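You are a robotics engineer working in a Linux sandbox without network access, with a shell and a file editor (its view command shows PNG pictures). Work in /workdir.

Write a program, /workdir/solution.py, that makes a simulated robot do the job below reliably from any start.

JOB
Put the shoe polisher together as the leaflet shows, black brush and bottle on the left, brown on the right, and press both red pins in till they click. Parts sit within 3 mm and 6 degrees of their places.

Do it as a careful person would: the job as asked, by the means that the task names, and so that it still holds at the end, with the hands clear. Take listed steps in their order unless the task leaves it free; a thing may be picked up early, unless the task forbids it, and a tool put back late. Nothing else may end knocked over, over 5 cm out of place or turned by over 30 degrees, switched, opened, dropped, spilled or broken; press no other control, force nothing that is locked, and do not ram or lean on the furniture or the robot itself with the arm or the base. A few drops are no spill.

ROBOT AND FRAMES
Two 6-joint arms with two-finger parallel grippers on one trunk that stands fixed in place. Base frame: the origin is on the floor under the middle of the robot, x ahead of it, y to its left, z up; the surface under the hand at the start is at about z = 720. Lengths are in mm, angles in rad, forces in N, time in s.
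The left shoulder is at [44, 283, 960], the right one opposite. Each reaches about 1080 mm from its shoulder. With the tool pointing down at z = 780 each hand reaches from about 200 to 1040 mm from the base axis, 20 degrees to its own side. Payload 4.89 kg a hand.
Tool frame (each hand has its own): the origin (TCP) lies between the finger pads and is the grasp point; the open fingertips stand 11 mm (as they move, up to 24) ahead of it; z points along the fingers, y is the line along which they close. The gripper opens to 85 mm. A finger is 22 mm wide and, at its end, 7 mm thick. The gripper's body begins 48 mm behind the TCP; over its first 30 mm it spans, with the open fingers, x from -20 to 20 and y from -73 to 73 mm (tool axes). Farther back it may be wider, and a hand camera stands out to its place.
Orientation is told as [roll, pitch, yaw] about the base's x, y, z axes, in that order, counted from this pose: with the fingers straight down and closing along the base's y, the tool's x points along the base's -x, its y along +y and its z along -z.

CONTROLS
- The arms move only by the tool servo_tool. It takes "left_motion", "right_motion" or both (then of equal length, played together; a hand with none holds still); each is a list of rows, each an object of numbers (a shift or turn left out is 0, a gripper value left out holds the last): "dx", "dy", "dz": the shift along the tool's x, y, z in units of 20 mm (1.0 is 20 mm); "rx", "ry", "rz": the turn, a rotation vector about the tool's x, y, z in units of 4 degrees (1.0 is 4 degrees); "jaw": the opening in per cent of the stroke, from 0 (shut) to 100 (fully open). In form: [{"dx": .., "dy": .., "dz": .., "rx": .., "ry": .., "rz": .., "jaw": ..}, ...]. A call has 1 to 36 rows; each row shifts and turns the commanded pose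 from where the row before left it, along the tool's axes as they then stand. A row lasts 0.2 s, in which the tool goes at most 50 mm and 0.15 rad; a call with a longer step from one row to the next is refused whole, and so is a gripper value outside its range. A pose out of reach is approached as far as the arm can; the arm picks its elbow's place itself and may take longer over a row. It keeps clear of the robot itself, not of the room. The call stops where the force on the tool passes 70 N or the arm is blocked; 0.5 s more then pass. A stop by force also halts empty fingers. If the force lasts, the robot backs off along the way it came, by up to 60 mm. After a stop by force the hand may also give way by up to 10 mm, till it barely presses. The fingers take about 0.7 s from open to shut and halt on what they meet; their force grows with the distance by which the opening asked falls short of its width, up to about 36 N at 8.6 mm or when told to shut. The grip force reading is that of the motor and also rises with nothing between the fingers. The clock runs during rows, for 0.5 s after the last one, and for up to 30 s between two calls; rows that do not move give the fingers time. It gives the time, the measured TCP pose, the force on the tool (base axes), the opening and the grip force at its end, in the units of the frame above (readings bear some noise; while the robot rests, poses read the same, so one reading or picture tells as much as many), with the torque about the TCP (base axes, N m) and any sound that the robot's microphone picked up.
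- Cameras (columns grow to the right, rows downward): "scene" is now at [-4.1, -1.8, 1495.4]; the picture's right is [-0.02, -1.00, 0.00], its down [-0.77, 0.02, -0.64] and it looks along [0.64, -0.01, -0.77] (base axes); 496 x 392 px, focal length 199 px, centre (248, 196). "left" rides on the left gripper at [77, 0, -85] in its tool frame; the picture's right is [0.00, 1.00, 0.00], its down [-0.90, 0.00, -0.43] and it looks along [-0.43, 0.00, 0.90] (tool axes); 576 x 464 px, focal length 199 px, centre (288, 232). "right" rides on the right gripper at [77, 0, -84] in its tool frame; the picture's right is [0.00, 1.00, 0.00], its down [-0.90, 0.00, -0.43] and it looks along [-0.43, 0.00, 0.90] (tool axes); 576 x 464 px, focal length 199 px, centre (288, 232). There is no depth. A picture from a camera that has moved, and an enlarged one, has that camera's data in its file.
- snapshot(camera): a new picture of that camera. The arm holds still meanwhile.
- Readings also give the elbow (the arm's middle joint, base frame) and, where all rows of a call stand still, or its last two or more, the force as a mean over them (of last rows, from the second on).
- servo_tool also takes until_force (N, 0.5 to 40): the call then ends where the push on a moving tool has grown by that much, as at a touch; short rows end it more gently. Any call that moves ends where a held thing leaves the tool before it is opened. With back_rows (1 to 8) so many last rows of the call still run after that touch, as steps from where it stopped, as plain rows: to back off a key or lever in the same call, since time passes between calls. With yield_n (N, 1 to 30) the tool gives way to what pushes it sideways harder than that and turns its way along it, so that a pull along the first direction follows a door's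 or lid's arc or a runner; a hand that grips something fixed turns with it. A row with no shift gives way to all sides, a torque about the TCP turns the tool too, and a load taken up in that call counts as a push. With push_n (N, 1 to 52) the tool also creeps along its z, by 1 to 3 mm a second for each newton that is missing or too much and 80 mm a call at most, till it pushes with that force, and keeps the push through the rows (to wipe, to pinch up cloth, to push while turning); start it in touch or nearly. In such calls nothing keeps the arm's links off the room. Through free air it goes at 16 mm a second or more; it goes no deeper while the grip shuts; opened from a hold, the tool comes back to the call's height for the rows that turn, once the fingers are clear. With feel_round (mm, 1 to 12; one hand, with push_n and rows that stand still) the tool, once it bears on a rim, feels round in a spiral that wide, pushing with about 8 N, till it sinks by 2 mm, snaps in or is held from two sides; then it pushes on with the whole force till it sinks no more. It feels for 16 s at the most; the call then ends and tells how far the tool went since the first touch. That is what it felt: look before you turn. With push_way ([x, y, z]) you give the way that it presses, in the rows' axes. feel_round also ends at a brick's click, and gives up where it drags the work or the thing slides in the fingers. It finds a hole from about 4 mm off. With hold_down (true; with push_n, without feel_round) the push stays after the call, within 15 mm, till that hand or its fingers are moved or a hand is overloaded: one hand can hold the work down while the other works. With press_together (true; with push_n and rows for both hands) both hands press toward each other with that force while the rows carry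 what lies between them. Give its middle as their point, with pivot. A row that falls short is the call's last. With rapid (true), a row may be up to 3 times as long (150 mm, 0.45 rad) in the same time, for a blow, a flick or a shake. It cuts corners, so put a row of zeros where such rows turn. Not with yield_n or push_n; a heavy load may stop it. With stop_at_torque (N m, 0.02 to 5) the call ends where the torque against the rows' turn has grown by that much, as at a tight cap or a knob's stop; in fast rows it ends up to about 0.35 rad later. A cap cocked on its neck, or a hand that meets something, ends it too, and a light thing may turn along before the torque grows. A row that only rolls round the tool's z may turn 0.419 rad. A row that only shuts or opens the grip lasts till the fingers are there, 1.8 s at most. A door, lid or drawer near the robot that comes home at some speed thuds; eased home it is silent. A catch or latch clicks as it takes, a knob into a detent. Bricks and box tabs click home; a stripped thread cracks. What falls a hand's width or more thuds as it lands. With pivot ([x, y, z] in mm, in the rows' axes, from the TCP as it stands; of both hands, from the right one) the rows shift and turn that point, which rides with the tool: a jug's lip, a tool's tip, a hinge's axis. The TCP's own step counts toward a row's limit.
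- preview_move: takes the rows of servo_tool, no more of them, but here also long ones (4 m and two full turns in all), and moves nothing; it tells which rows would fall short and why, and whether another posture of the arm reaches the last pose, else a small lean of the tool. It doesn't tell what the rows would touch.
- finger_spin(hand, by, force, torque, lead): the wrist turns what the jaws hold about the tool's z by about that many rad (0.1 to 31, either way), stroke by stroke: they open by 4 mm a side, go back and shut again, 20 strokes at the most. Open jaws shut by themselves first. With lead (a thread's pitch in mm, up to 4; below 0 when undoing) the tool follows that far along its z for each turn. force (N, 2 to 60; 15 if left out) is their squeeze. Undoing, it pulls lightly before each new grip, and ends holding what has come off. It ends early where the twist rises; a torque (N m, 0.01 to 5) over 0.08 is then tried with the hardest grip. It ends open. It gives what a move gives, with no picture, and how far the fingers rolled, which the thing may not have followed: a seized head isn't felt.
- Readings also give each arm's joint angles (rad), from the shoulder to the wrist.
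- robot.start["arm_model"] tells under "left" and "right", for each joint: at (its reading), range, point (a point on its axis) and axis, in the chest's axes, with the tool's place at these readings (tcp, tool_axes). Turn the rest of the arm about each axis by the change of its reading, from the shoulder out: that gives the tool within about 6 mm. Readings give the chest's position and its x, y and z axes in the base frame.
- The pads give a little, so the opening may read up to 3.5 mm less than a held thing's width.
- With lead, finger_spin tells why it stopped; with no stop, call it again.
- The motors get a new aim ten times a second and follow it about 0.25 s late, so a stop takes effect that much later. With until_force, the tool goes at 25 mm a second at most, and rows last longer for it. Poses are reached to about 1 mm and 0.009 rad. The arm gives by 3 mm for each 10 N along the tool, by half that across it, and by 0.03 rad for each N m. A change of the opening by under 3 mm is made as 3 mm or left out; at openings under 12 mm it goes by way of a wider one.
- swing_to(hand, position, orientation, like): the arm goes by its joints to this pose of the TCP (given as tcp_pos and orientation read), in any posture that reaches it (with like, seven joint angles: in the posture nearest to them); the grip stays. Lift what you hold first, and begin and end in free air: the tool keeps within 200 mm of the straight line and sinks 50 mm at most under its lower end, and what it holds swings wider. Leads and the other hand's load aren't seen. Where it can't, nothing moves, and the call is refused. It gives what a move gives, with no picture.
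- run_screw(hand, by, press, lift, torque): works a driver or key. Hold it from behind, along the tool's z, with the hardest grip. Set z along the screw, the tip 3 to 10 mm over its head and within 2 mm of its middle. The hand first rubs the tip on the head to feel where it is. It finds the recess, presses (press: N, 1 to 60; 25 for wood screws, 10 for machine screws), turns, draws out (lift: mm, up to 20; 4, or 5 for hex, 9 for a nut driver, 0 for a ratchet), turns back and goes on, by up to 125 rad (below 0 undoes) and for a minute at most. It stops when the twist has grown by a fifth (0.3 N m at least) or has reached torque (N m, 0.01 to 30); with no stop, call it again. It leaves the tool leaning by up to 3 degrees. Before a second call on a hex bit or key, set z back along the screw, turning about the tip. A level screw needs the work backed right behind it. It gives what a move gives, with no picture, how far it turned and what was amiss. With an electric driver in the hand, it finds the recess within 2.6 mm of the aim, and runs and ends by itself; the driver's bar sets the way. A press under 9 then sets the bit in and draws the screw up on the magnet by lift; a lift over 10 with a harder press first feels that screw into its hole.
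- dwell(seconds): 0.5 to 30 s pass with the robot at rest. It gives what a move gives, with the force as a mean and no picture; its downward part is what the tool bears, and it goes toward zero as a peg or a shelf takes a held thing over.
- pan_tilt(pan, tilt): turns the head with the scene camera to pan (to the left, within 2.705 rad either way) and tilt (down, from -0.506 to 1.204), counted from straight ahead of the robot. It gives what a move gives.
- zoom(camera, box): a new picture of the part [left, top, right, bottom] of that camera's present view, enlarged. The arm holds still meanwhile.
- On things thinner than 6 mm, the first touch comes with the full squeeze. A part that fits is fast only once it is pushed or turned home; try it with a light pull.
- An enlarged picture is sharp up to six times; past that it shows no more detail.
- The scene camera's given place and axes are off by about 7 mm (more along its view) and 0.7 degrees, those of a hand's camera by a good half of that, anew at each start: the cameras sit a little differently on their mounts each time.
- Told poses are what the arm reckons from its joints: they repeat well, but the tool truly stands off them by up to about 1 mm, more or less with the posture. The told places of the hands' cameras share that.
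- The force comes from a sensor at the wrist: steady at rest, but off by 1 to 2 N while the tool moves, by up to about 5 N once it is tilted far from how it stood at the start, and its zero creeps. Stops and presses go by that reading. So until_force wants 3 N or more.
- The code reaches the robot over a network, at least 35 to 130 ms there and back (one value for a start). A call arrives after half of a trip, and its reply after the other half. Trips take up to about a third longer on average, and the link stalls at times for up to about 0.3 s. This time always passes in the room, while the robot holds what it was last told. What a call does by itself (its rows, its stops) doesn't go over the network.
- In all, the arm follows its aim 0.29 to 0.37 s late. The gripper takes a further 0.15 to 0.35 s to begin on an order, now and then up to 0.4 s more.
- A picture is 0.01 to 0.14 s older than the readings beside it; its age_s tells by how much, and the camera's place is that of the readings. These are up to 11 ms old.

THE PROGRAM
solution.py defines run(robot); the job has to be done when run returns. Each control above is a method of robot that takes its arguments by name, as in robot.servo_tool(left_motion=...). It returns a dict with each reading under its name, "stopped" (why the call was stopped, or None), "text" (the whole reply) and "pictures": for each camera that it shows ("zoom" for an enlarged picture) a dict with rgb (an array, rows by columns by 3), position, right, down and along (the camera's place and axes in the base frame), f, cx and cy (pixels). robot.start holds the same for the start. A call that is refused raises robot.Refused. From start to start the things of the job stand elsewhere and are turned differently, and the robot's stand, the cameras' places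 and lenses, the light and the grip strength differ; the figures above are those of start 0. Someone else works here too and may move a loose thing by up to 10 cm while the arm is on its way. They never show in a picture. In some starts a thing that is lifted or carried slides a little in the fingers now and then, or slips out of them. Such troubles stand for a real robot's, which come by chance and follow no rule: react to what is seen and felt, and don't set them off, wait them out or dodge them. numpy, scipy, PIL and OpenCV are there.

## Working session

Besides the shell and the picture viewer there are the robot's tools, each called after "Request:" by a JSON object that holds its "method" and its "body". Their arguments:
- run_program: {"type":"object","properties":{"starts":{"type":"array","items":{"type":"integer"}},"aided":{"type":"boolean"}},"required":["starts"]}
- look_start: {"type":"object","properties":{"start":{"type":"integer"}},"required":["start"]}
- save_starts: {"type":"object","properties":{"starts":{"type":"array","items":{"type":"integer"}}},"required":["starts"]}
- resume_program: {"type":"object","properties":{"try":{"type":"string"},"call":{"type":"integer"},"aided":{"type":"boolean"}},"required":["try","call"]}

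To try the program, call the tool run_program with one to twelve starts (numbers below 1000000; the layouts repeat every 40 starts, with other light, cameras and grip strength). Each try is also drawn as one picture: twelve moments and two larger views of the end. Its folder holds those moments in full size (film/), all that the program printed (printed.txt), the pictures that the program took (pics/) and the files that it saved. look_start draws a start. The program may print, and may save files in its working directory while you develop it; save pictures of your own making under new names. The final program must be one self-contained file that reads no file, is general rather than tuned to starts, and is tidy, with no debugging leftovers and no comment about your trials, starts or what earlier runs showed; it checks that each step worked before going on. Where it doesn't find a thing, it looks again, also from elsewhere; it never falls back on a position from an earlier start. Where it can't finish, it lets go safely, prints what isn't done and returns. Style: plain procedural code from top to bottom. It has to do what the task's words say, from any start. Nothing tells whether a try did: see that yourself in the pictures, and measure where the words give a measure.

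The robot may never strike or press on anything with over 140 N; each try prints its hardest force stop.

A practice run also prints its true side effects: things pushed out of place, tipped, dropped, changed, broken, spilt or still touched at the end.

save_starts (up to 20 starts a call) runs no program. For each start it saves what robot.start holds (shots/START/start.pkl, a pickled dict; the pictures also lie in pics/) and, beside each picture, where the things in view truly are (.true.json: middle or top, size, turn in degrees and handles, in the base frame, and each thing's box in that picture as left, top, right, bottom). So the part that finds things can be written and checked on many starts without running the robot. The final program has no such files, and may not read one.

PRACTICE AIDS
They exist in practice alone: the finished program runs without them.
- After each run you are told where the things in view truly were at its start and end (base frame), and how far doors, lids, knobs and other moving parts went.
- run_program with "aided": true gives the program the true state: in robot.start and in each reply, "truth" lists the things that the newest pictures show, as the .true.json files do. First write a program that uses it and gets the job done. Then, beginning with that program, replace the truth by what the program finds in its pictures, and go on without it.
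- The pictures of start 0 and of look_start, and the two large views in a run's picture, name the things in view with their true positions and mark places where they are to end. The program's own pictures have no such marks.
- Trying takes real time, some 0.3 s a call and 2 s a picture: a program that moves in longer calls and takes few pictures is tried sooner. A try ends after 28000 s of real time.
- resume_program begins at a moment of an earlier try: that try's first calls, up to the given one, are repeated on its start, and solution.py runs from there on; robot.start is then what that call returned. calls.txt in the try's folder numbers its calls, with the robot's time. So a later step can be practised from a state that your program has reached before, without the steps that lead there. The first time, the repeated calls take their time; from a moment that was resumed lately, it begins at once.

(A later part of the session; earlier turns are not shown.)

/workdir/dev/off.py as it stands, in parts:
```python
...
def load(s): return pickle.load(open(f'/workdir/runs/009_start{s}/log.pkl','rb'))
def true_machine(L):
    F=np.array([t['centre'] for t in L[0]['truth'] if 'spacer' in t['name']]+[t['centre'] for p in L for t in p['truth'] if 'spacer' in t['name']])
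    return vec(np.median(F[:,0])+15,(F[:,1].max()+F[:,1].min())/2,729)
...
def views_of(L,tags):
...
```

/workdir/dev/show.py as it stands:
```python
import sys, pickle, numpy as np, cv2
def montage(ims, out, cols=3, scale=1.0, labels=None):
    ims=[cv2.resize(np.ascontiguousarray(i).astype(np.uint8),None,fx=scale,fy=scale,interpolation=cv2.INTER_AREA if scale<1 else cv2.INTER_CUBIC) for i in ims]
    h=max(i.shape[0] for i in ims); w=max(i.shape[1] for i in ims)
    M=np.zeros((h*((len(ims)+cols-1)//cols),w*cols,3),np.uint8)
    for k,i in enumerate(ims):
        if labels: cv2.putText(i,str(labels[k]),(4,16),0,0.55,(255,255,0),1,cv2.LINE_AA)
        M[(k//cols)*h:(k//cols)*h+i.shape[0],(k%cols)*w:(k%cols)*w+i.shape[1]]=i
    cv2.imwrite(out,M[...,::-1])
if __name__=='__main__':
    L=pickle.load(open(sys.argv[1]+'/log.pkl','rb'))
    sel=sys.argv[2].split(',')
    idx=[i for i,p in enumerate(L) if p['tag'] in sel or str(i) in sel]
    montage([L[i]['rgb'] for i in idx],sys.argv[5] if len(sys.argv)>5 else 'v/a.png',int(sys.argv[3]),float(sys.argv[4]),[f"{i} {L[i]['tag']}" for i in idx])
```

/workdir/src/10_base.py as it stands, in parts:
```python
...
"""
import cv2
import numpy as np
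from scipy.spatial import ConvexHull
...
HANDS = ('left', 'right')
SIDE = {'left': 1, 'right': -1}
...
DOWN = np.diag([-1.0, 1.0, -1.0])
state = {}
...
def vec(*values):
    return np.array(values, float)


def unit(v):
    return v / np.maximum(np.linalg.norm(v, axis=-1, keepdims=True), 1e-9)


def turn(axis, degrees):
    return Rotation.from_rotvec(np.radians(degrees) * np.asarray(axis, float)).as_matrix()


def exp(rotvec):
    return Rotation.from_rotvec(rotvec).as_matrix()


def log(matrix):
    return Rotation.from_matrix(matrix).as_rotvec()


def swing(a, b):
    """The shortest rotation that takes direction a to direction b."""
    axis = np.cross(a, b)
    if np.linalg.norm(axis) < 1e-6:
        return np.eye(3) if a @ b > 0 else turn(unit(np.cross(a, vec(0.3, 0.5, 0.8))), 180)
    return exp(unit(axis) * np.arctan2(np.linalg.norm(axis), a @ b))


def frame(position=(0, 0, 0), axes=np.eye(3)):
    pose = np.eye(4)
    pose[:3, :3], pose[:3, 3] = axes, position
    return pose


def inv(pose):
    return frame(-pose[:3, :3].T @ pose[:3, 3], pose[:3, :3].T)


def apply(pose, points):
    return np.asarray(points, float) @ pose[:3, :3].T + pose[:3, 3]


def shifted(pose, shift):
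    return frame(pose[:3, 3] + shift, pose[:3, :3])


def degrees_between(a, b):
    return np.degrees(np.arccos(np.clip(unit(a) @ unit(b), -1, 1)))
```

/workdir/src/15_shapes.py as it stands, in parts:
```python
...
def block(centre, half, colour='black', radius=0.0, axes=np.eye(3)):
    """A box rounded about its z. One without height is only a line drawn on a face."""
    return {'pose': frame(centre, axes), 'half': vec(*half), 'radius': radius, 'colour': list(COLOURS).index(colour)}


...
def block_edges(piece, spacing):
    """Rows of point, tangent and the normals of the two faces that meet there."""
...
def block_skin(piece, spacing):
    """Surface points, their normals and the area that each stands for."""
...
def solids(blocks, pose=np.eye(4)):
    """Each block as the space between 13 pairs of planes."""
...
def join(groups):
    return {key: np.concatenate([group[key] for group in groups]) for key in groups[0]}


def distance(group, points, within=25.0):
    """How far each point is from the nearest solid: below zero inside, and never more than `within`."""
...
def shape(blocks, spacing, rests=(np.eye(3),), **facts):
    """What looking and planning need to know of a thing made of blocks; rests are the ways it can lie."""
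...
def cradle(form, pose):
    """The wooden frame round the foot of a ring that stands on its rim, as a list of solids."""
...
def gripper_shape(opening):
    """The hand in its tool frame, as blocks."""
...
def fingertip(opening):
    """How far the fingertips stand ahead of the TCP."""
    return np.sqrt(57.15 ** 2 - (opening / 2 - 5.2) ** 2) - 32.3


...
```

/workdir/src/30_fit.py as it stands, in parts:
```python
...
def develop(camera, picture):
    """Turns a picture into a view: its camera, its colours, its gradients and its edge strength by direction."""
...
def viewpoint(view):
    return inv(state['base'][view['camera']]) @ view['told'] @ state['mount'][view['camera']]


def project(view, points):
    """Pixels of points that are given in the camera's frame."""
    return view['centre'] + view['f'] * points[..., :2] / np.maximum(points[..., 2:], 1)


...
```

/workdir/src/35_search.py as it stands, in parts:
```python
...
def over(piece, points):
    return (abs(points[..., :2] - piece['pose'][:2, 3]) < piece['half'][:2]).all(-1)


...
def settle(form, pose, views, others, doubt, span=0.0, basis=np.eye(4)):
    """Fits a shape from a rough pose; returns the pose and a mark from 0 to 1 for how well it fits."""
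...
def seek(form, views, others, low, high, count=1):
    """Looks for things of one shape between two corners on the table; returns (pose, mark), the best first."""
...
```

```bash
cd /workdir && cat > src/20_motion.py <<'E'
# ---------------------------------------------------------------- arm

SHOULDER = vec(60, 420, 960)
WRIST_OFFSET, UPPER_ARM, FOREARM, WRIST_LINK, TOOL_LENGTH = 134, 425, 392, 100, 242


def posture(hand, pose):
    """The wrist's roll and the places of the arm's joints for a tool pose, or None if it is out of easy reach."""
    mirror, base = vec(1, SIDE[hand], 1), state['base'][hand]
    pose = base @ pose
    along, across = pose[:3, 2] * mirror, pose[:3, 0] * mirror
    wrist = pose[:3, 3] * mirror - TOOL_LENGTH * along
    offset = wrist - SHOULDER
    radius = np.hypot(offset[0], offset[1])
    if radius < 210 or wrist[0] < 190 or wrist[1] < -300:
        return None
    bearing = np.arctan2(offset[1], offset[0]) + np.arcsin(WRIST_OFFSET / radius)
    ahead, normal = vec(np.cos(bearing), np.sin(bearing), 0), vec(-np.sin(bearing), np.cos(bearing), 0)
    if abs(along @ normal) > 0.9:
        return None
    link = unit((along @ ahead) * Z - along[2] * ahead)
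    knuckle = wrist - WRIST_LINK * link + WRIST_OFFSET * normal
    out, up = (knuckle - SHOULDER) @ ahead, knuckle[2] - SHOULDER[2]
    span = np.hypot(out, up)
    roll = np.arctan2(np.linalg.det([link, across, along]), -link @ across)
    if not 230 < span < UPPER_ARM + FOREARM - 8 or out < 60 or abs(roll) > 2.97:
        return None
    lift = np.arctan2(up, out) + np.arccos((UPPER_ARM ** 2 + span ** 2 - FOREARM ** 2) / (2 * UPPER_ARM * span))
    elbow = SHOULDER + UPPER_ARM * (np.cos(lift) * ahead + np.sin(lift) * Z)
    joints = np.array([wrist, wrist - WRIST_LINK * link, knuckle, (knuckle + elbow) / 2]) * mirror
    return {'roll': roll, 'bearing': bearing, 'joints': apply(inv(base), joints)}


def tool(hand):
    """The measured pose of a tool."""
    reply = state['reply']
    axes = Rotation.from_euler('xyz', reply[hand + '_orientation']).as_matrix() @ DOWN
    return inv(state['base'][hand]) @ frame(reply[hand + '_tcp_pos'], axes)


def gap(hand):
    return state['reply'][hand + '_finger_gap']


def between(hand, start, end, step=35.0):
    """Poses on the straight way from start to end; the wrist rolls the way its joint allows."""
    lean = [log(swing(-Z, pose[:3, 2])) for pose in (start, end)]
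    upright = [exp(-tilt) @ pose[:3, :3] @ DOWN for tilt, pose in zip(lean, (start, end))]
    yaw = [np.arctan2(axes[1, 0], axes[0, 0]) for axes in upright]
    spin = (yaw[1] - yaw[0] + np.pi) % (2 * np.pi) - np.pi
    arms = [posture(hand, pose) for pose in (start, end)]
    if all(arms):
        wanted = SIDE[hand] * sum(sign * (arm['roll'] + arm['bearing']) for sign, arm in zip((-1, 1), arms))
        spin += 2 * np.pi * np.round((wanted - spin) / (2 * np.pi))
    shift = end[:3, 3] - start[:3, 3]
    angle = np.degrees(np.hypot(spin, np.linalg.norm(lean[1] - lean[0])))
    count = int(np.ceil(max(np.linalg.norm(shift) / step, angle / 7, 0.5)))
    return [frame(start[:3, 3] + t * shift,
                  exp(lean[0] + t * (lean[1] - lean[0])) @ exp(Z * (yaw[0] + t * spin)) @ DOWN)
            for t in np.arange(1, count + 1) / count]


def play(hand, poses, opening=None, **options):
    """Runs the tool through closely spaced poses and keeps track of its commanded pose."""
    for first in range(0, len(poses), 36):
        rows, start = [], state['aim'][hand]
        aim = start
        for pose in poses[first:first + 36]:
            step = inv(aim) @ pose
            values = [*step[:3, 3] / 20, *np.degrees(log(step[:3, :3])) / 4]
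            rows.append(dict(zip(('dx', 'dy', 'dz', 'rx', 'ry', 'rz'), (round(float(v), 5) for v in values))))
            aim = pose
        if opening is not None:
            rows[0]['jaw'] = float(np.clip(opening / 0.85, 0, 100))
        reply = state['reply'] = state['robot'].servo_tool(**{hand + '_motion': rows}, **options)
        state['heard'] += reply['text'].lower()
        now = tool(hand)
        if reply['stopped'] or 'push_n' in options:
            way = unit(aim[:3, 3] - start[:3, 3])
            on_line = shifted(start, way * (way @ (now[:3, 3] - start[:3, 3])))
            straight = 'push_n' not in options and np.allclose(on_line[:3, :3], now[:3, :3], atol=0.03)
            state['aim'][hand] = on_line if straight and np.linalg.norm(on_line - now) < 2.5 else now
            return reply['stopped']
        if np.linalg.norm(reply[hand + '_contact_force']) < 4:
            miss, twist = now[:3, 3] - aim[:3, 3], log(now[:3, :3] @ aim[:3, :3].T)
            aim = frame(aim[:3, 3] + miss - np.clip(miss, -0.55, 0.55),
                        exp(twist - np.clip(twist, -0.005, 0.005)) @ aim[:3, :3])
        state['aim'][hand] = aim
    return None


def move(hand, *targets, step=35.0, opening=None, rest=0, **options):
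    """Goes through the target poses in straight lines; returns why it stopped early, if it did."""
    poses = [state['aim'][hand]]
    for target in targets:
        poses += between(hand, poses[-1], target, step)
    return play(hand, poses[1:] + poses[-1:] * rest, opening, **options)


def set_jaw(hand, opening):
    play(hand, [state['aim'][hand]] * (3 + int(abs(opening - gap(hand)) / 22)), opening)


E
cat > src/40_table.py <<'E'
# ---------------------------------------------------------------- what is on the table

# In the order of search: what is found is masked out of the pictures for the smaller things after it.
KIT = {'leaflet': 2, 'guard': 2, 'buff': 2, 'black brush': 1, 'brown brush': 1, 'black bottle': 1,
       'brown bottle': 1, 'spacer': 2, 'pin': 2, 'flange': 4, 'post': 2, 'stand': 2}
WORK_AREA = vec(-225, -580), vec(260, 560)
MAT_AREA = vec(-180, -440), vec(165, 440)
BACK_AREA = vec(230, -560), vec(450, 400)

# Where a hand's camera looks from (for the left hand): its place, the tool's yaw, and its lean about x and y.
OUTLOOKS = (((0, 440, 330), -90, -15, 0), ((-30, 300, 350), 0, 0, 0), ((-240, 170, 270), 0, 0, -18),
            ((50, 110, 310), 0, 0, -20), ((-20, 70, 280), 90, 15, 0), ((20, 150, 260), -150, 0, 0))


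def new_thing(name, pose):
    thing = {'name': name, 'form': SHAPES[name], 'pose': pose, 'fitted': False, 'tried': []}
    state['things'].append(thing)
    if not any(np.linalg.norm(group['centre'][0, :2] - pose[:2, 3]) < 15 for group in state['cradles']):
        state['cradles'] += cradle(thing['form'], pose)
    return thing


def forget(thing):
    state['things'] = [other for other in state['things'] if other is not thing]


def known(*left_out):
    """The solids of all things but those named."""
    return [solids(thing['form']['blocks'], thing['pose']) for thing in state['things']
            if not any(thing is other for other in left_out)]


def obstacles(*left_out):
    return join(known(*left_out) + state['cradles'] + [solids([MAT, TABLE])])


def look(camera, point=None, radius=0.0):
    """A picture enlarged round a point, or of all that lies ahead of the fingers."""
    lens = state['lens'][camera]
    size = lens['limit'] + 1
    middle, half = size * (0.5, 0.38), size * 0.38
    if point is not None:
        eye = viewpoint(lens) if camera == 'scene' else tool(camera) @ state['seat'][camera] @ state['mount'][camera]
        seen = apply(inv(eye), point)
        depth = max(seen[2], 30)
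        half = size * np.clip(radius * lens['f'] * np.linalg.norm(seen) / depth ** 2 / size[1], 1 / 12, 0.499)
        middle = project(lens, seen)
    middle = np.clip(middle, half, size - half)
    reply = state['robot'].zoom(camera=camera, box=[float(edge) for edge in (*(middle - half), *(middle + half))])
    view = develop(camera, next(iter(reply['pictures'].values())))
    hands = HANDS if camera == 'scene' else [camera]
    view['screens'] = [solids(gripper_shape(gap(hand)), tool(hand)) for hand in hands]
    return view


def rebase(camera, change):
    """Moves the job's frame as one camera's arm reckons it."""
    state['base'][camera] = state['base'][camera] @ change
    if camera in HANDS:
        state['aim'][camera] = inv(change) @ state['aim'][camera]


def park(hand):
    spot = inv(state['base'][hand]) @ frame((400, SIDE[hand] * 600, 1100), DOWN)
    if np.linalg.norm(state['aim'][hand] - spot) > 10:
        travel(hand, spot)


def use(hand):
    park(HANDS[1 - HANDS.index(hand)])


def find_polisher():
    """Finds the polisher with the head's camera and makes its frame the frame of the job."""
    for hand in HANDS:
        park(hand)
    for pan, tilt in ((0.0, 0.85), (0.3, 0.8), (-0.3, 0.8), (0.0, 1.05)):
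        state['robot'].pan_tilt(pan=pan, tilt=tilt)
        state['lens']['scene'] = develop('scene', state['robot'].snapshot(camera='scene')['pictures']['scene'])
        view = look('scene', np.zeros(3), 480)
        for pose, _ in seek(SHAPES['polisher'], [view], [], (-330, -400), (330, 400)):
            level = frame((*pose[:2, 3], 0), swing(X, unit(pose[:3, 0] * (1, 1, 0))))
            for camera in state['base']:
                rebase(camera, level)
            new_thing('polisher', np.eye(4))
            return True
    return False


def calibrate(hand, views):
    """Fits the polisher's place and the seat of a hand's camera to views from several sides."""
    for span, reaches in ((35, (3,)), (8, (2.5, 2)), (0, (1.5, 1, 0.7, 0.5))):
        pose, support, seat = fit(SHAPES['polisher'], np.eye(4), views, (20, 20, 8, 0.3, 0.3, 3), span=span,
                                  reaches=reaches, mount_doubt=(4, 4, 4, 0.6, 0.6, 0.6))
        rebase(hand, pose)
        state['mount'][hand] = state['mount'][hand] @ seat
    return support > 0.5


def head_views():
    """Enlarged views of the whole table from the head, with both arms out of the way."""
    for hand in HANDS:
        park(hand)
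    return [look('scene', vec(0, across, 20), 200) for across in (0, 330, -350)] + [look('scene', vec(250, -80, 60), 480)]


def calibrate_head(views):
    state['base']['scene'] = state['base']['left'].copy()
    landmarks = shape(SHAPES['polisher']['blocks'] + [block(MAT['pose'][:3, 3] * (1, 1, 0), MAT['half'] * (1, 1, 0))], 14)
    for span, reaches in ((35, (5,)), (0, (5, 3, 2, 1.5))):
        seat = fit(landmarks, np.eye(4), views, np.zeros(6), span=span, reaches=reaches,
                   mount_doubt=(7, 7, 10, 0.8, 0.8, 0.8))[2]
        state['mount']['scene'] = state['mount']['scene'] @ seat


def tour(hand, outlooks, close_ups=None):
    """Takes a wide view from each outlook, and close-ups of the polisher if a list for them is given."""
    use(hand)
    side, views = SIDE[hand], []
    for place, yaw, roll, pitch in outlooks:
        axes = turn(X, side * roll) @ turn(Y, pitch) @ turn(Z, side * yaw) @ DOWN
        pose = frame(vec(*place) * (1, side, 1) - axes @ state['seat'][hand][:3, 3], axes)
        if posture(hand, pose) and travel(hand, pose, opening=85):
            views.append(look(hand))
            views[-1]['tool'] = state['base'][hand] @ tool(hand)
            if close_ups is not None:
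                close_ups.append(look(hand, vec(0, side * 60, 70), 115))
    return views


def add_missing(names, views):
    """Searches the views for those of the named things that aren't all known."""
    for name in names:
        areas = [BACK_AREA] if name == 'leaflet' else [WORK_AREA] if name in ('guard', 'pin') else [MAT_AREA, WORK_AREA]
        for low, high in areas[:1 if SHAPES[name]['kind'] == 'fixture' else 2]:
            missing = KIT[name] - sum(thing['name'] == name for thing in state['things'])
            for pose, _ in seek(SHAPES[name], views, known(), low, high, missing) if missing > 0 else ():
                new_thing(name, pose)


def survey():
    """Calibrates the cameras on the polisher and finds the kit."""
    views = []
    for hand in HANDS:
        close_ups = []
        for outlooks in (OUTLOOKS, [(vec(*place) + (-40, -30, 30), *rest) for place, *rest in OUTLOOKS]):
            wide = tour(hand, outlooks, close_ups)
            if calibrate(hand, close_ups):
                break
        else:
            return False
        for view in wide:
            view['screens'] = [solids(gripper_shape(85), inv(state['base'][hand]) @ view['tool'])]
        views += wide
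    from_head = head_views()
    calibrate_head(from_head)
    add_missing(KIT, views + from_head)
    return True


def search_again(name, near, wider):
    """Looks for a missing thing from the head and from a hand's outlooks; wider takes both hands."""
    hands = sorted(HANDS, key=lambda hand: -SIDE[hand] * near[1])[:1 + wider]
    offset = np.random.default_rng(int(state['reply']['time_s'])).uniform(-40, 40, 3) * (1, 1, 0)
    views = [view for hand in hands
             for view in tour(hand, [(offset + place, *rest) for place, *rest in OUTLOOKS[:5]])]
    add_missing([other for other in KIT if SHAPES[other]['kind'] != 'fixture'], views + head_views())


E
cat > src/50_plan.py <<'E'
# ---------------------------------------------------------------- planning

MOST_LEAN = 62
STAND_OFF = 55.0


def pinch(point, closing, pointing, width, across, deep, cost):
    """A grip whose point of contact lies `across` from the pads' middle and `deep` behind the fingertips."""
    axes = np.c_[np.cross(closing, pointing), closing, pointing]
    return {'pose': frame(point - axes @ vec(across, 0, fingertip(width) - deep), axes), 'width': width, 'cost': cost}


def pinches(point, closing, pointing, width, leans, offsets, depths, cost=0.0):
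    """Grips that lean about the closing direction; central and deep ones cost least."""
    return [pinch(point, sign * closing, turn(closing, lean) @ pointing, width, across, deep,
                  cost + 0.04 * abs(across) + 0.08 * (max(depths) - deep))
            for sign in (1, -1) for lean in leans for across in offsets for deep in depths]


@lru_cache(maxsize=None)
def grips(name):
    form, centre = SHAPES[name], np.zeros(3)
    if form['kind'] == 'ring' and form['radius'] > 30:
        found = pinches(centre, Z, X, form['thickness'], (0,), (0,), (-16, -21, -26))
    elif form['kind'] == 'ring':
        width = 1.94 * form['radius']
        found = pinches(centre, Y, X, width, (0, 12, -12, 25, -25), (0, 5, -5, 8, -8, 11, -11), (5, 8))
        found += pinches(centre, Y, X, width, (45, -45), (0, 7, -7, 9, -9), (2, 4, 6), 0.5)
        found += pinches(centre, Y, X, width, (90, -90), (0,), (2.5, 6), 0.5)
    elif form['kind'] == 'pin':
        found = pinches(centre, Y, -Z, 14, (35, 45, 55), (5, -5, 7, -7, 8.5, -8.5), (2.5, 3.3, 4, 5))
        found += pinches(centre, Y, -Z, 14, (0, 90, 135), (0, 7, -7), (3, 5), 0.3)
    elif form['kind'] == 'bottle':
        found = pinches(6 * Z, Y, -Z, 33.5, (0, 20, 35, 50), (0,), (3, 10))
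        found += pinches(29 * Z, Y, -Z, 20, (0, 25, 45), (0,), (6,), 1.0)
    else:
        handle, tongue = form['blocks'][-1]['pose'][:3, 3], form['blocks'][-2]['pose'][:3, 3]
        found = pinches(handle, Y, -Z, 36, range(-70, 50, 10), (0, 4, -4, 7, -7, 9, -9), (2, 3.5, 5.5))
        found += pinches(handle, X, -Z, 14, (0, 45, -45), (0,), (-2, 5.5), 0.6)
        found += pinches(tongue, Y, -X, 60, range(-15, 75, 15), (0, 4, -4, 8, -8), (2, 4), 1.0)
    body = solids(form['blocks'])
    return [grip for grip in found if distance(body, apply(grip['pose'], hand_points(grip['width'] + 6))).min() > 0.8]


@lru_cache(maxsize=None)
def hand_points(opening):
    """Points on the hand's surface in the tool frame, closer together on the fingers."""
    clouds = []
    for piece in gripper_shape(opening):
        spacing = 4 if piece['half'][1] < 4 else 11
        corners = solids([piece])['corners'][0]
        clouds += [np.unique(corners, axis=0), apply(piece['pose'], block_skin(piece, spacing)[:, :3]),
                   apply(piece['pose'], block_edges(piece, spacing)[:, 0]) if not piece['radius'] else corners]
    return np.vstack(clouds)


def room(hand, poses, opening, group, within=8.0):
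    """The least distance of hand and arm from a group of solids; -99 where a pose is out of reach."""
    least = within
    for pose in poses:
        arm = posture(hand, pose)
        if not arm:
            return -99.0
        least = min(least, distance(group, apply(pose, hand_points(opening)), within).min(),
                    distance(group, arm['joints'], within + 58).min() - 58)
        if least < 0:
            break
    return least


def load_room(form, poses, group, within=8.0):
    points = np.vstack([form['hull'], form['few skin'][:, :3], form['few edges'][:, 0]])
    return min(distance(group, apply(pose, points), within).min() for pose in poses)


def backed(pose, length):
    return shifted(pose, -length * pose[:3, 2])


def lean_of(pose):
    return degrees_between(pose[:3, 2], -Z)


def twins(form, pose):
    """The poses in which a shape looks the same."""
    if form['kind'] == 'guard':
        return [pose]
    flips = (0, 180) if form['kind'] == 'ring' else (0,)
    level = pose[:3, :3] @ turn(Z, np.degrees(np.arctan2(-pose[2, 1], -pose[2, 0]))) if abs(pose[2, 2]) < 0.9 else pose[:3, :3]
    return np.array([frame(pose[:3, 3], level @ turn(X, flip) @ turn(Z, spin)) for flip in flips for spin in range(0, 360, 15)])


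def stances(places, grip):
    """(cost, the part's pose, the tool's pose) for each way to hold a part so, the most upright first."""
    tools = np.asarray(places) @ grip['pose']
    leans = np.degrees(np.arccos(np.clip(-tools[:, 2, 2], -1, 1)))
    costs = (leans / 50) ** 2 + 2 * tools[:, 2, 1] ** 2 + 0.05 * tools[:, 0, 0]
    return [(costs[k], places[k], tools[k]) for k in np.argsort(costs) if leans[k] < MOST_LEAN]


def tightness(space):
    return np.inf if space < 0.7 else 0.3 * max(2.5 - space, 0) + 0.04 * (8 - space)


def cheapest(options, judge):
    """The best of options that come sorted by a lower bound of their cost."""
    best = {'cost': np.inf}
    for bound, *option in options:
        if bound + 0.1 >= best['cost']:
            break
        result = judge(*option)
        if result and bound + result['cost'] < best['cost']:
            best = dict(result, cost=bound + result['cost'])
    return best if best['cost'] < np.inf else None


def plan_pick(hand, thing, grip, options, around):
    """Where to take a thing with this grip, and how wide to open for it."""
    everything = join([around, solids(thing['form']['blocks'], thing['pose'])])

    def judge(place, pose):
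        closed = room(hand, [pose], grip['width'], around)
        if closed < 0.7 or not posture(hand, shifted(pose, 30 * Z)):
            return None
        way_in = [backed(pose, length) for length in (0, 7, 16, 30, STAND_OFF)]
        space, opening = max((room(hand, way_in, grip['width'] + extra, everything) + 0.02 * extra, grip['width'] + extra)
                             for extra in (16, 8))
        failures = sum(was == hand and np.linalg.norm(tried[:3, 3] - pose[:3, 3]) < 12 and
                       np.linalg.norm(tried[:3, :3] - pose[:3, :3]) < 0.4 for was, tried in thing['tried'])
        return {'cost': tightness(min(closed, space - 0.3)) + 1.5 * failures, 'from': place, 'pick': pose, 'opening': opening}

    return cheapest(options, judge)


def plan_put(hand, form, goal, grip, options, around):
    """How to bring a part home with this grip and get the fingers away again."""
    everything = join([around, solids(form['blocks'], goal['pose'])])

    def judge(place, pose):
        way_in = [shifted(pose, -goal['way'] * length) for length in np.linspace(0, goal['travel'], 5)]
        closed = room(hand, way_in, grip['width'], around)
        if closed < 0.7 or not posture(hand, shifted(way_in[-1], 25 * Z)):
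            return None
        way_out = [backed(pose, length) for length in (0, 7, 16, 30, STAND_OFF)]
        space, opening = max((room(hand, way_out, grip['width'] + extra, everything) + 0.02 * extra, grip['width'] + extra)
                             for extra in (12, 6))
        return {'cost': tightness(min(closed, space - 0.2)), 'to': place, 'put': pose, 'release': opening}

    return cheapest(options, judge)


def lift_way(thing, *left_out):
    """A direction in which a thing comes free of the others, or None."""
    group = join(known(thing, *left_out))
    for way in [Z] + [unit(Z + slant * turn(Z, angle) @ X) for slant in (0.6, 2) for angle in range(0, 360, 45)]:
        if load_room(thing['form'], [shifted(thing['pose'], way * length) for length in (8, 16, 30, 45)], group) > 0.5:
            return way
        if thing['form']['kind'] == 'ring' and cradle(thing['form'], thing['pose']):
            return None
    return None


def plan(thing, goal, left_out=(), hands=HANDS, only=None):
    """The best hand and grip for taking a thing to its goal, or None."""
    form, lift = thing['form'], lift_way(thing, *left_out)
    loose = [other for other in state['things'] if is_loose(other) and not any(other is out for out in (thing, *left_out))]
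    way_in = [shifted(goal['pose'], -goal['way'] * length) for length in np.linspace(0, goal['travel'], 5)]
    if lift is None or any(load_room(form, way_in, solids(other['form']['blocks'], other['pose'])) < 3 for other in loose):
        return None
    around, sources, targets = obstacles(thing, *left_out), twins(form, thing['pose']), twins(form, goal['pose'])
    options = []
    for grip in only or grips(thing['name']):
        picks, puts = stances(sources, grip), stances(targets, grip)
        for hand in hands if picks and puts else ():
            across = max(-SIDE[hand] * (thing['pose'][1, 3] + goal['pose'][1, 3]), 0) / 300
            options.append((grip['cost'] + across + picks[0][0] + puts[0][0], hand, grip, picks, puts))

    def judge(hand, grip, picks, puts):
        pick = plan_pick(hand, thing, grip, picks, around)
        put = pick and plan_put(hand, form, goal, grip, puts, around)
        return put and {**pick, **put, 'hand': hand, 'grip': grip, 'lift': lift, 'goal': goal,
                        'cost': pick['cost'] - picks[0][0] + put['cost'] - puts[0][0]}

    return cheapest(sorted(options, key=lambda option: option[0]), judge)


def is_loose(thing):
    return not thing['fitted'] and thing['form']['kind'] not in ('fixture', 'polisher')


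def route(hand, end, opening, load=None):
    """Way points from the tool's pose to another that keep the hand and its load off everything."""
    start, group = state['aim'][hand], obstacles(*[load[0]] if load else [])
    home = apply(inv(state['base'][hand]), SHOULDER * (1, SIDE[hand], 1))

    def space(pose):
        least = room(hand, [pose], opening, group, 22)
        return min(least, load_room(load[0]['form'], [pose @ load[1]], group, 22)) if load else least

    ends = [(pose[:3, 3], max(space(pose), 0)) for pose in (start, end)]
    best = (-np.inf, [end])
    for height, pull in [(None, 0)] + [(height, pull) for pull in (0, 70, 140) for height in (0, 50, 100, 150, 200)]:
        points = [end]
        if height is not None:
            top = max(start[2, 3], end[2, 3]) + height
            points = [shifted(pose, (top - pose[2, 3]) * Z + pull * unit((home - pose[:3, 3]) * (1, 1, 0)))
                      for pose in (start, end)] + points
        worst = 0.0
        for first, second in zip([start] + points, points):
            for pose in between(hand, first, second, 16):
                wanted = min([20.0] + [near - 1 + 0.1 * max(np.linalg.norm(pose[:3, 3] - spot) - 40, 0) +
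                                       0.4 * np.linalg.norm(pose[:2, 3] - spot[:2]) for spot, near in ends])
                worst = min(worst, space(pose) - wanted)
                if worst <= best[0]:
                    break
        if worst > best[0]:
            best = (worst, points)
        if worst > -0.5:
            break
    return best[1]


def travel(hand, end, opening=None, load=None):
    """Goes to a pose by a free way; tells whether it got there."""
    widest = round(max(gap(hand), opening or 0))
    stopped = move(hand, *route(hand, end, widest, load), opening=opening, rest=2)
    miss = inv(end) @ tool(hand)
    return not stopped and np.linalg.norm(miss[:3, 3]) < 4 and np.linalg.norm(log(miss[:3, :3])) < 0.04


E
python3 - <<'E'
p='/workdir/src/10_base.py'; s=open(p).read()
s=s.replace("import cv2\n","from functools import lru_cache\n\nimport cv2\n").rstrip('\n')+'\n\n\n'
open(p,'w').write(s)
E
cat > dev/t_plan.py <<'E'
"""Plans the whole job on the true layouts of the saved starts."""
exec(open('/workdir/dev/off.py').read())
import json
def world(s):
    T={}
    for f in glob.glob(f'/workdir/shots/{s}/**/*.true.json',recursive=True):
        d=json.load(open(f)); d=d if isinstance(d,list) else d.get('things',d)
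        for t in d: T[(t['name'],tuple(t['centre']))]=t
    return T
print(glob.glob('/workdir/shots/4/**/*',recursive=True))
E
python3 dev/t_plan.py
```

```text
['/workdir/shots/4/start.pkl', '/workdir/shots/4/pics', '/workdir/shots/4/pics/000_scene.png', '/workdir/shots/4/pics/000_left.json', '/workdir/shots/4/pics/000_left.png', '/workdir/shots/4/pics/000_scene.json', '/workdir/shots/4/pics/000_scene.true.json', '/workdir/shots/4/pics/000_right.true.json', '/workdir/shots/4/pics/000_right.png', '/workdir/shots/4/pics/000_left.true.json', '/workdir/shots/4/pics/000_right.json']
```

```bash
cd /workdir && python3 - <<'E'
p='/workdir/src/50_plan.py'; s=open(p).read()
old=s[s.index("    ends = [(pose[:3, 3], max(space"):s.index("        worst = 0.0")]
new='''    def lowest(pose):
        points = hand_points(opening)
        return apply(pose, np.vstack([points, apply(load[1], load[0]['form']['hull'])]) if load else points)[:, 2].min()

    ends = [(pose[:3, 3], max(space(pose), 0)) for pose in (start, end)]
    far = np.linalg.norm(start[:2, 3] - end[:2, 3]) > 130
    rises = [max(CRUISE - lowest(pose), 0) * far for pose in (start, end)]
    ways = [(height, pull) for pull in (0, 70, 140) for height in (0, 40, 80, 130, 190)]
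    best = (-np.inf, [end])
    for height, pull in [(None, 0)] * (max(rises) == 0) + ways:
        points = [end]
        if height is not None:
            level = min(start[2, 3] + rises[0], end[2, 3] + rises[1]) + height
            points = [shifted(pose, max(level - pose[2, 3], rise) * Z + pull * unit((home - pose[:3, 3]) * (1, 1, 0)))
                      for pose, rise in zip((start, end), rises)] + points
'''
s=s.replace(old,new).replace("STAND_OFF = 55.0\n","STAND_OFF = 55.0\nCRUISE = 100.0\n")
open(p,'w').write(s)
E
cat > src/60_job.py <<'E'
# ---------------------------------------------------------------- handling

def goal_at(pose, way, depth, push=10.0, lead=8.0):
    """A place for a part: it goes there along `way`, the last `depth` mm of it inside or onto its seat."""
    return {'pose': pose, 'way': way, 'depth': depth, 'travel': depth + lead, 'push': push}


def misplacement(form, pose, goal):
    """How far a part is from a goal pose, in mm and degrees."""
    if form['kind'] == 'guard':
        angle = np.degrees(np.linalg.norm(log(pose[:3, :3].T @ goal[:3, :3])))
    else:
        angle = degrees_between(pose[:3, 2], goal[:3, 2])
    return np.linalg.norm(pose[:3, 3] - goal[:3, 3]), min(angle, 180 - angle) if form['kind'] == 'ring' else angle


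def close_look(hand, thing):
    return look(hand, thing['pose'][:3, 3], 1.25 * thing['form']['size'] + 18)


def side_view(hand, thing, pose):
    """Goes to a place beside and behind a tool pose and looks at a thing from there."""
    around = obstacles()
    places = [shifted(backed(pose, back), pose[:3, 1] * aside + Z * rise)
              for back, rise in ((45, 0), (25, 45), (70, -15)) for aside in (65, -65, 40, -40)]
    for place in sorted(places, key=lambda place: -room(hand, [place], round(gap(hand)), around, 20))[:2]:
        if posture(hand, place) and travel(hand, place):
            return [close_look(hand, thing)]
    return []


def confirm(thing, views):
    """Updates a thing's pose from close views; tells whether it is there."""
    form, others = thing['form'], known(thing)
    pose, mark = settle(form, thing['pose'], views, others, (3, 3, 3, 5, 5, 5))
    if mark < SURE:
        spot = thing['pose'][:2, 3]
        rivals = [settle(form, thing['pose'], views, others, (6, 6, 4, 6, 6, 6), span=10)]
        rivals += seek(form, views, others, spot - 0.6 * form['size'], spot + 0.6 * form['size']) if not thing['fitted'] else []
        pose, mark = max([(pose, mark + 0.02)] + rivals, key=lambda pair: pair[1])
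    if mark > FAIR:
        thing['pose'] = pose
    return mark > FAIR


def take(thing, job):
    """Measures a thing from close by, grips it and lifts it. Returns the plan it went by, with the part's pose in the hand."""
    hand, goal, form = job['hand'], job['goal'], thing['form']
    use(hand)
    if gap(hand) < job['opening'] - 3:
        set_jaw(hand, job['opening'])
    above = backed(job['pick'], STAND_OFF)
    views = side_view(hand, thing, above)
    if not travel(hand, above, job['opening']):
        thing['tried'].append((hand, job['pick']))
        return None
    if not confirm(thing, views + [close_look(hand, thing)]):
        forget(thing)
        return None
    job = plan(thing, goal, hands=[hand], only=[job['grip']])
    if not job or np.linalg.norm(backed(job['pick'], STAND_OFF) - above) > 25 or abs(job['pick'] - above)[:3, :3].max() > 0.3:
        return None
    pick, width = job['pick'], job['grip']['width']
    thing['tried'].append((hand, pick))
    move(hand, backed(pick, STAND_OFF), opening=job['opening'], rest=2 * (abs(gap(hand) - job['opening']) > 3))
    blocked = move(hand, backed(pick, 8), step=6, until_force=6) or move(hand, pick, step=2.5, until_force=6)
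    if np.linalg.norm(tool(hand)[:3, 3] - pick[:3, 3]) < 3 or not blocked:
        set_jaw(hand, 0)
        if abs(gap(hand) - width + 0.5) < 3.2:
            job['held'] = inv(tool(hand)) @ job['from']
            job['held'][1, 3] = inv(job['grip']['pose'])[1, 3]
            job['width'] = gap(hand)
            snagged = move(hand, shifted(state['aim'][hand], 30 * job['lift']), step=5, until_force=20)
            if not snagged and holding(job):
                thing['tried'].pop()
                return job
            move(hand, pick, step=4, until_force=6)
        set_jaw(hand, job['opening'])
    move(hand, backed(state['aim'][hand], STAND_OFF))
    return None


def holding(job):
    return abs(gap(job['hand']) - job['width']) < 3


def measure_held(thing, job):
    """Finds how the part now sits in the fingers."""
    hand, form = job['hand'], thing['form']
    now = tool(hand)
    thing['pose'] = now @ job['held']
    view = close_look(hand, thing)
    pads = inv(job['held']) @ frame(Z * (fingertip(job['width']) - 6))
    pose, mark = max((settle(form, thing['pose'], [view], known(thing), (3, 0.4, 3, 1.5, 6, 1.5), span, pads)
                      for span in (0, 9)), key=lambda pair: pair[1])
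    if mark > 0.4:
        job['held'] = inv(now) @ pose
    return view


def tool_for(thing, job):
    """The tool pose that sets the held part at its goal."""
    place = job['to']
    if thing['form']['kind'] != 'guard':
        rest = place[:3, :3].T @ job['put'][:3, :3] @ job['held'][:3, :3]
        place = place @ frame(axes=exp(Z * np.arctan2(rest[1, 0] - rest[0, 1], rest[0, 0] + rest[1, 1])))
    return place @ inv(job['held'])


def push_home(hand, home, goal):
    """Pushes along the goal's way, gently where contact is due; returns how far short of home the tool stopped."""
    way, start = goal['way'], state['aim'][hand]
    left, poses = (home[:3, 3] - start[:3, 3]) @ way, []
    lengths = [left]
    while lengths[-1] > -3:
        lengths.append(lengths[-1] - (2 if abs(lengths[-1] - goal['depth']) < 7 or lengths[-1] < 7 else 5))
    play(hand, [shifted(start, way * (left - length)) for length in lengths[1:]], until_force=goal['push'])
    return (home[:3, 3] - tool(hand)[:3, 3]) @ way


def bring_home(thing, job):
    """Carries the held part to its goal and pushes it in; tells whether it went in."""
    hand, goal = job['hand'], job['goal']
    way = goal['way']
    measure_held(thing, job)
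    for attempt in range(4):
        ready = shifted(tool_for(thing, job), -way * goal['travel'])
        if not travel(hand, ready, load=(thing, job['held'])) or not holding(job):
            if holding(job):
                continue
            return False
        view = measure_held(thing, job)
        offset = fit(SHAPES['polisher'], np.eye(4), [view], (0.7, 0.7, 0.7, 0, 0, 0), known()[1:], reaches=(1.5, 1, 0.7))[0]
        home = offset @ tool_for(thing, job)
        move(hand, shifted(home, -way * goal['travel']), rest=1)
        short = push_home(hand, home, goal)
        if goal['depth'] and short > goal['depth'] - 6 and holding(job):
            here = state['aim'][hand]
            play(hand, [here] * 2, push_n=goal['push'], feel_round=4, push_way=[float(v) for v in way @ here[:3, :3]])
            short = push_home(hand, home, goal)
        if not holding(job):
            return False
        if short < max(goal['depth'] - 6, 0) or not goal['depth']:
            thing['pose'] = tool(hand) @ job['held']
            return True
        move(hand, shifted(state['aim'][hand], -way * (goal['travel'] - short)), step=8)
    return False


def let_go(job):
    hand = job['hand']
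    set_jaw(hand, job['release'])
    move(hand, backed(state['aim'][hand], 20), step=7)
    move(hand, backed(state['aim'][hand], STAND_OFF - 20), rest=2)


def lay_down(thing, job):
    """Puts a part that wouldn't go in back where it was taken."""
    hand = job['hand']
    travel(hand, shifted(job['pick'], 30 * job['lift']), load=(thing, job['held']))
    move(hand, job['pick'], step=3, until_force=6)
    thing['pose'] = tool(hand) @ job['held']
    let_go(dict(job, release=job['opening']))


def transfer(thing, job):
    """Takes a thing to the goal of a plan; tells whether it was set there."""
    job = take(thing, job)
    if not job:
        return False
    if bring_home(thing, job):
        let_go(job)
        return job
    if holding(job):
        lay_down(thing, job)
    else:
        print(f"The {thing['name']} slipped out of the fingers.")
        forget(thing)
    return False


def free_places(thing):
    """Poses in which a thing could lie on the mat clear of everything, the roomiest first."""
    form = thing['form']
    lanes = solids([block((0, 0, 60), (75, 300, 60))])
    group = join(known(thing) + state['cradles'] + [lanes])
    points = np.vstack([form['hull'], form['few skin'][:, :3]])
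    found = []
    for x in range(-170, 160, 15):
        for y in range(-420, 421, 30):
            for yaw in range(0, 360, 45 if form['kind'] != 'bottle' else 360):
                pose = frame((x, y, 0), turn(Z, yaw)) @ form['rests'][form['kind'] == 'ring']
                placed = apply(pose, points)
                if over(MAT, placed[placed[:, 2] < 4] * 1.03).all():
                    space = distance(group, placed, 45).min()
                    if space > 8:
                        found.append((np.linalg.norm(pose[:2, 3] - thing['pose'][:2, 3]) / 40 + x / 15 - space, yaw, pose))
    return sorted(found, key=lambda entry: entry[0])


def set_aside(thing, goal):
    """Lays a thing down on a free part of the mat, in a way from which it can be taken to its goal later."""
    tested, fallback = [], None
    for _, yaw, pose in free_places(thing):
        if len(tested) > 40 or any(was == yaw and np.linalg.norm(pose - other) < 110 for was, other in tested):
            continue
        tested.append((yaw, pose))
        loose = [other for other in state['things'] if is_loose(other) and other['form']['kind'] == 'guard']
        later = plan(dict(thing, pose=pose, tried=[]), goal, [thing] + loose)
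        job = later and plan(thing, goal_at(pose, -Z, 0, 5, 20))
        if job and (not fallback or job['cost'] + later['cost'] < fallback[0]):
            fallback = job['cost'] + later['cost'], job
        if fallback and fallback[0] < 3 + 0.15 * len(tested):
            break
    return fallback and fallback[1]


def next_move(things, goal, goals):
    """The thing to take next and its plan: one of `things` to the goal, or else something out of the way."""
    jobs = []
    for thing in sorted(things, key=lambda thing: np.linalg.norm(thing['pose'][:3, 3] - goal['pose'][:3, 3])):
        job = plan(thing, goal)
        if job and job['cost'] < 3.2:
            return thing, job
        jobs += [(thing, job)] if job else []
        neighbours = [other for other in state['things'] if is_loose(other) and other is not thing and
                      other['form']['kind'] != 'ring' and
                      min(np.linalg.norm(other['pose'][:2, 3] - pose[:2, 3]) for pose in (thing['pose'], goal['pose'])) < 220]
        neighbours.sort(key=lambda other: np.linalg.norm(other['pose'][:2, 3] - thing['pose'][:2, 3]))
        for group in [[other] for other in neighbours] + [neighbours] * (len(neighbours) > 1):
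            freed = plan(thing, goal, group)
            if freed and (not job or freed['cost'] < job['cost'] - 1):
                for other in group:
                    aside = set_aside(other, goals(other))
                    if aside:
                        return other, aside
        if job and job['cost'] < 6:
            return thing, job
        aside = set_aside(thing, goal)
        if aside:
            return thing, aside
    return jobs[0] if jobs else (None, None)


# ---------------------------------------------------------------- the job

def leaflet_steps():
    """The parts in the leaflet's order, each as (name, side, goal)."""
    steps, reach = [], COLLAR
    for left, right in (('flange',) * 2, ('black brush', 'brown brush'), ('spacer',) * 2, ('buff',) * 2, ('flange',) * 2):
        thickness = SHAPES[left]['thickness']
        for name, side in ((left, 1), (right, -1)):
            pose = frame((0, side * (reach + thickness / 2), SHAFT_HEIGHT), ALONG_Y)
            steps.append((name, side, goal_at(pose, -side * Y, SHAFT_END - reach)))
        reach += thickness
    steps += [('pin', side, goal_at(frame(PIN_HOLE * (1, side, 1) + 18 * Z), -Z, 10, 6, 6)) for side in (1, -1)]
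    steps += [(name, side, goal_at(frame(WELL * (1, side, 1) + 19 * Z), -Z, 18))
              for name, side in (('black bottle', 1), ('brown bottle', -1))]
    return steps + [('guard', side, goal_at(frame(SOCKET * (1, side, 1) - 17 * Z + GUARD_MIDDLE), -Z, 17))
                    for side in (1, -1)]


def press_pin(hand, thing, side):
    """Presses a pin that stands in its hole down with the shut fingers; tells whether it clicked."""
    top = PIN_HOLE * (1, side, 1) + 16 * Z
    around = obstacles(thing)
    poses = [frame(top - axes[:, 2] * fingertip(0), axes)
             for axes in (turn(Z, side * yaw) @ DOWN for yaw in (-90, 90, 0, -45, 45))]
    pose = max(poses, key=lambda pose: room(hand, [pose, backed(pose, 45)], 0, around, 4))
    travel(hand, backed(pose, 45), opening=0)
    state['heard'] = ''
    move(hand, backed(pose, 16))
    move(hand, backed(pose, -14), step=1.5, until_force=35)
    print('pressed', (tool(hand)[:3, 3] - pose[:3, 3]).round(1), state['reply']['text'][-300:])
    move(hand, backed(pose, 45), opening=40, rest=2)
    return 'click' in state['heard']


def fit_part(name, side, goal, steps):
    """Gets one part of this name to its goal, whatever it takes; tells whether it is seen there."""
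    def goals(thing):
        return min((step[2] for step in steps if step[0] == thing['name']),
                   key=lambda other: np.linalg.norm(other['pose'][:3, 3] - thing['pose'][:3, 3]))

    searches = 0
    for _ in range(12):
        things = [thing for thing in state['things'] if thing['name'] == name and not thing['fitted']]
        wanted = sum(step[0] == name for step in steps)
        if len(things) < wanted and not any(thing['pose'][1, 3] * side > 0 for thing in things) and searches < 1 or not things:
            if searches == 3:
                return False
            search_again(name, goal['pose'][:3, 3], searches > 0)
            searches += 1
            continue
        thing, job = next_move(things, goal, goals)
        if not job:
            return False
        job = transfer(thing, job)
        if not job or job['goal'] is not goal:
            continue
        hand, thing['fitted'] = job['hand'], True
        if name == 'pin':
            press_pin(hand, thing, side)
            thing['pose'] = frame(PIN_HOLE * (1, side, 1) + 8 * Z)
        views = [close_look(hand, thing)]
        if confirm(thing, views + side_view(hand, thing, state['aim'][hand])):
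            print(name, side, 'off by', np.round(misplacement(thing['form'], thing['pose'], goal['pose']), 1))
        else:
            print(name, side, 'not confirmed')
        return True
    return False


def begin(robot):
    """Starts with the job's frame on the table under the hands, till the polisher is found."""
    start = robot.start
    cameras = HANDS + ('scene',)
    state.clear()
    state.update(robot=robot, reply=start, heard='', things=[], cradles=[],
                 base={camera: frame((700, 0, 729)) for camera in cameras},
                 mount={camera: np.eye(4) for camera in cameras},
                 lens={camera: develop(camera, start['pictures'][camera]) for camera in cameras})
    state['aim'] = {hand: tool(hand) for hand in HANDS}
    state['seat'] = {hand: inv(tool(hand)) @ viewpoint(state['lens'][hand]) for hand in HANDS}


def run(robot):
    begin(robot)
    if not find_polisher() or not survey():
        print('Not done: the polisher could not be found, so nothing was fitted.')
        return
    steps = leaflet_steps()
    while steps and fit_part(*steps[0], steps):
        steps.pop(0)
    for hand in HANDS:
        park(hand)
    for name, side, _ in steps:
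        print(f"Not done: the {name} on the {'left' if side > 0 else 'right'} is not fitted.")
E
cat > dev/t_world.py <<'E'
"""Caches perceived worlds of run 009, completed from the truth."""
exec(open('/workdir/dev/off.py').read())
cv2.setNumThreads(1)
CAL=pickle.load(open('/workdir/dev/cal.pkl','rb'))
for s in map(int,sys.argv[1:]):
    L=load(s); M=true_machine(L); state.update(base=CAL[s][0],mount=CAL[s][1],things=[],cradles=[])
    state['base']['scene']=frame(M); state['mount']['scene']=np.eye(4); new_thing('polisher',np.eye(4))
    S=views_of(L,['scene']); calibrate_head(S); add_missing(KIT,views_of(L,['wide'])+S)
    print(s,state['mount']['scene'][:3,3],np.degrees(log(state['mount']['scene'][:3,:3])),{n:c-sum(t['name']==n for t in state['things']) for n,c in KIT.items() if c!=sum(t['name']==n for t in state['things'])})
    pickle.dump(([(t['name'],t['pose']) for t in state['things']],state['base']),open(f'/workdir/dev/world{s}.pkl','wb'))
E
export OMP_NUM_THREADS=1; python3 dev/t_world.py 4 1 3 6 7 8 > /tmp/a.txt & python3 dev/t_world.py 12 14 15 16 18 19 > /tmp/b.txt; wait; cat /tmp/a.txt /tmp/b.txt
cat > dev/t_plan.py <<'E'
"""Plans the whole job on cached worlds."""
exec(open('/workdir/dev/off.py').read())
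for s in map(int,sys.argv[1:]):
    W,B=pickle.load(open(f'/workdir/dev/world{s}.pkl','rb')); state.update(base=B,things=[],cradles=[])
    for n,p in W: new_thing(n,p)
    steps=leaflet_steps(); out=f'{s} x{B["left"][0,3]:.0f}:'; T=time.time()
    goals=lambda thing: min((st[2] for st in steps if st[0]==thing['name']),key=lambda o:np.linalg.norm(o['pose'][:3,3]-thing['pose'][:3,3]))
    while steps:
        name,side,goal=steps[0]
        for k in range(4):
            t=time.time(); things=[t for t in state['things'] if t['name']==name and not t['fitted']]
            thing,job=next_move(things,goal,goals) if things else (None,None); t=time.time()-t
            if not job: out+=f' {name[:7]}:NONE({len(things)},{t:.0f}s)'; break
            thing['pose']=job['to']; d=f"{job['hand'][0]}{job['cost']:.1f}"+(f"/{lean_of(job['pick']):.0f}/{lean_of(job['put']):.0f}" if job['cost']>.9 else '')+(f"({t:.0f}s)" if t>2 else '')
            if job['goal'] is goal: thing['fitted']=True; out+=f" {name[:2]}:{d}"; break
            out+=f" [{thing['name']} aside {d} to {job['to'][:2,3]}]"
        steps.pop(0)
    print(out,f'{time.time()-T:.0f}s',flush=True)
E
python3 dev/t_plan.py 1 4
```

```text
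4 [  4.89   3.1  -10.15] [ 0.52 -0.7  -0.08] {'stand': 2}
1 [  4.02   5.03 -11.14] [0.41 0.44 0.68] {'stand': 2}
3 [-4.36  4.53 -1.22] [ 1.07  0.23 -0.13] {'pin': 1, 'stand': 2}
6 [3.81 9.16 5.33] [ 0.87 -0.23 -0.01] {'pin': 1, 'stand': 1}
7 [ 1.11 -1.35  7.5 ] [ 0.15 -0.21 -0.67] {'stand': 2}
8 [  3.98   2.77 -10.7 ] [-0.36 -0.54 -0.49] {'post': 1, 'stand': 2}
12 [ 6.18  2.93 -6.29] [-0.39  0.47  0.03] {'stand': 1}
14 [ 9.55  8.28 -3.75] [0.15 0.12 0.74] {'black bottle': 1, 'stand': 1}
15 [ 7.2  -1.12 -4.46] [-0.1  -0.19  0.62] {'black bottle': 1, 'stand': 2}
16 [-10.19   3.06  -6.93] [ 0.01 -0.79  0.5 ] {'flange': 1, 'stand': 1}
18 [-0.52  3.77  4.71] [ 0.49 -0.51 -0.83] {'stand': 2}
19 [ 5.1   7.01 -4.75] [-0.07  0.41  0.18] {'stand': 2}
Still running in the background as job /tmp/bash_jobs.1000/25bea86daa06 (pid 2294).
```

```bash
kill -- -$(cat /tmp/bash_jobs.1000/25bea86daa06/pid); cd /workdir; export OMP_NUM_THREADS=1; cat > /tmp/t.py <<'E'
exec(open('/workdir/dev/off.py').read())
W,B=pickle.load(open(f'/workdir/dev/world1.pkl','rb')); state.update(base=B,things=[],cradles=[])
for n,p in W: new_thing(n,p)
print(len(hand_points(40)))
for n in ('flange','spacer','buff','pin','black bottle','guard'):
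    t=time.time(); print(n,len(grips(n)),round(time.time()-t,1))
for name,side,goal in leaflet_steps():
    th=min([t for t in state['things'] if t['name']==name and not t['fitted']],key=lambda t:np.linalg.norm(t['pose'][:3,3]-goal['pose'][:3,3]))
    t=time.time(); job=plan(th,goal); print(name,side,lift_way(th),job and (job['hand'],round(job['cost'],2),round(lean_of(job['pick'])),round(lean_of(job['put'])),job['opening'],job['release'],inv(job['grip']['pose'])[:3,3]),round(time.time()-t,1),flush=True)
    th['pose']=goal['pose']; th['fitted']=True
E
timeout 300 python3 /tmp/t.py
```

```text
3020
flange 208 0.1
spacer 208 0.1
buff 6 0.0
pin 180 0.2
black bottle 22 0.0
guard 318 0.9
flange 1 [0. 0. 1.] ('left', np.float64(0.62), 1, 0, 52.86, 48.86, array([ 0. ,  0. , 18.3])) 3.2
flange -1 [0. 0. 1.] ('right', np.float64(0.66), 0, 0, 52.86, 48.86, array([ 0. ,  0. , 18.3])) 4.6
black brush 1 [0. 0. 1.] ('left', np.float64(0.69), 2, 0, 46, 42, array([ 0.,  0., 45.])) 0.4
brown brush -1 [0. 0. 1.] ('right', np.float64(0.69), 1, 0, 46, 42, array([ 0.,  0., 45.])) 0.4
spacer 1 [0. 0. 1.] None 9.1
spacer -1 [0. 0. 1.] None 9.9
buff 1 [0. 0. 1.] None 0.9
buff -1 [0. 0. 1.] None 1.2
flange 1 [0. 0. 1.] ('left', np.float64(1.82), 12, 12, 52.86, 48.86, array([11. ,  0. , 18.3])) 8.6
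flange -1 [0. 0. 1.] None 14.5
pin 1 [0. 0. 1.] ('left', np.float64(2.66), 48, 45, 22, 26, array([-8.5 ,  0.  , 22.32])) 6.6
pin -1 [0. 0. 1.] None 2.3
black bottle 1 [0. 0. 1.] ('left', np.float64(-0.0), 1, 0, 49.5, 45.5, array([ 0.  ,  0.  , 19.67])) 0.1
brown bottle -1 [0. 0. 1.] ('right', np.float64(0.01), 0, 0, 49.5, 45.5, array([ 0.  ,  0.  , 19.67])) 0.3
guard 1 [0. 0. 1.] None 0.9
guard -1 [0. 0. 1.] ('right', np.float64(1.55), 44, 20, 52, 48, array([-31.77,   0.  ,  66.87])) 2.1
```

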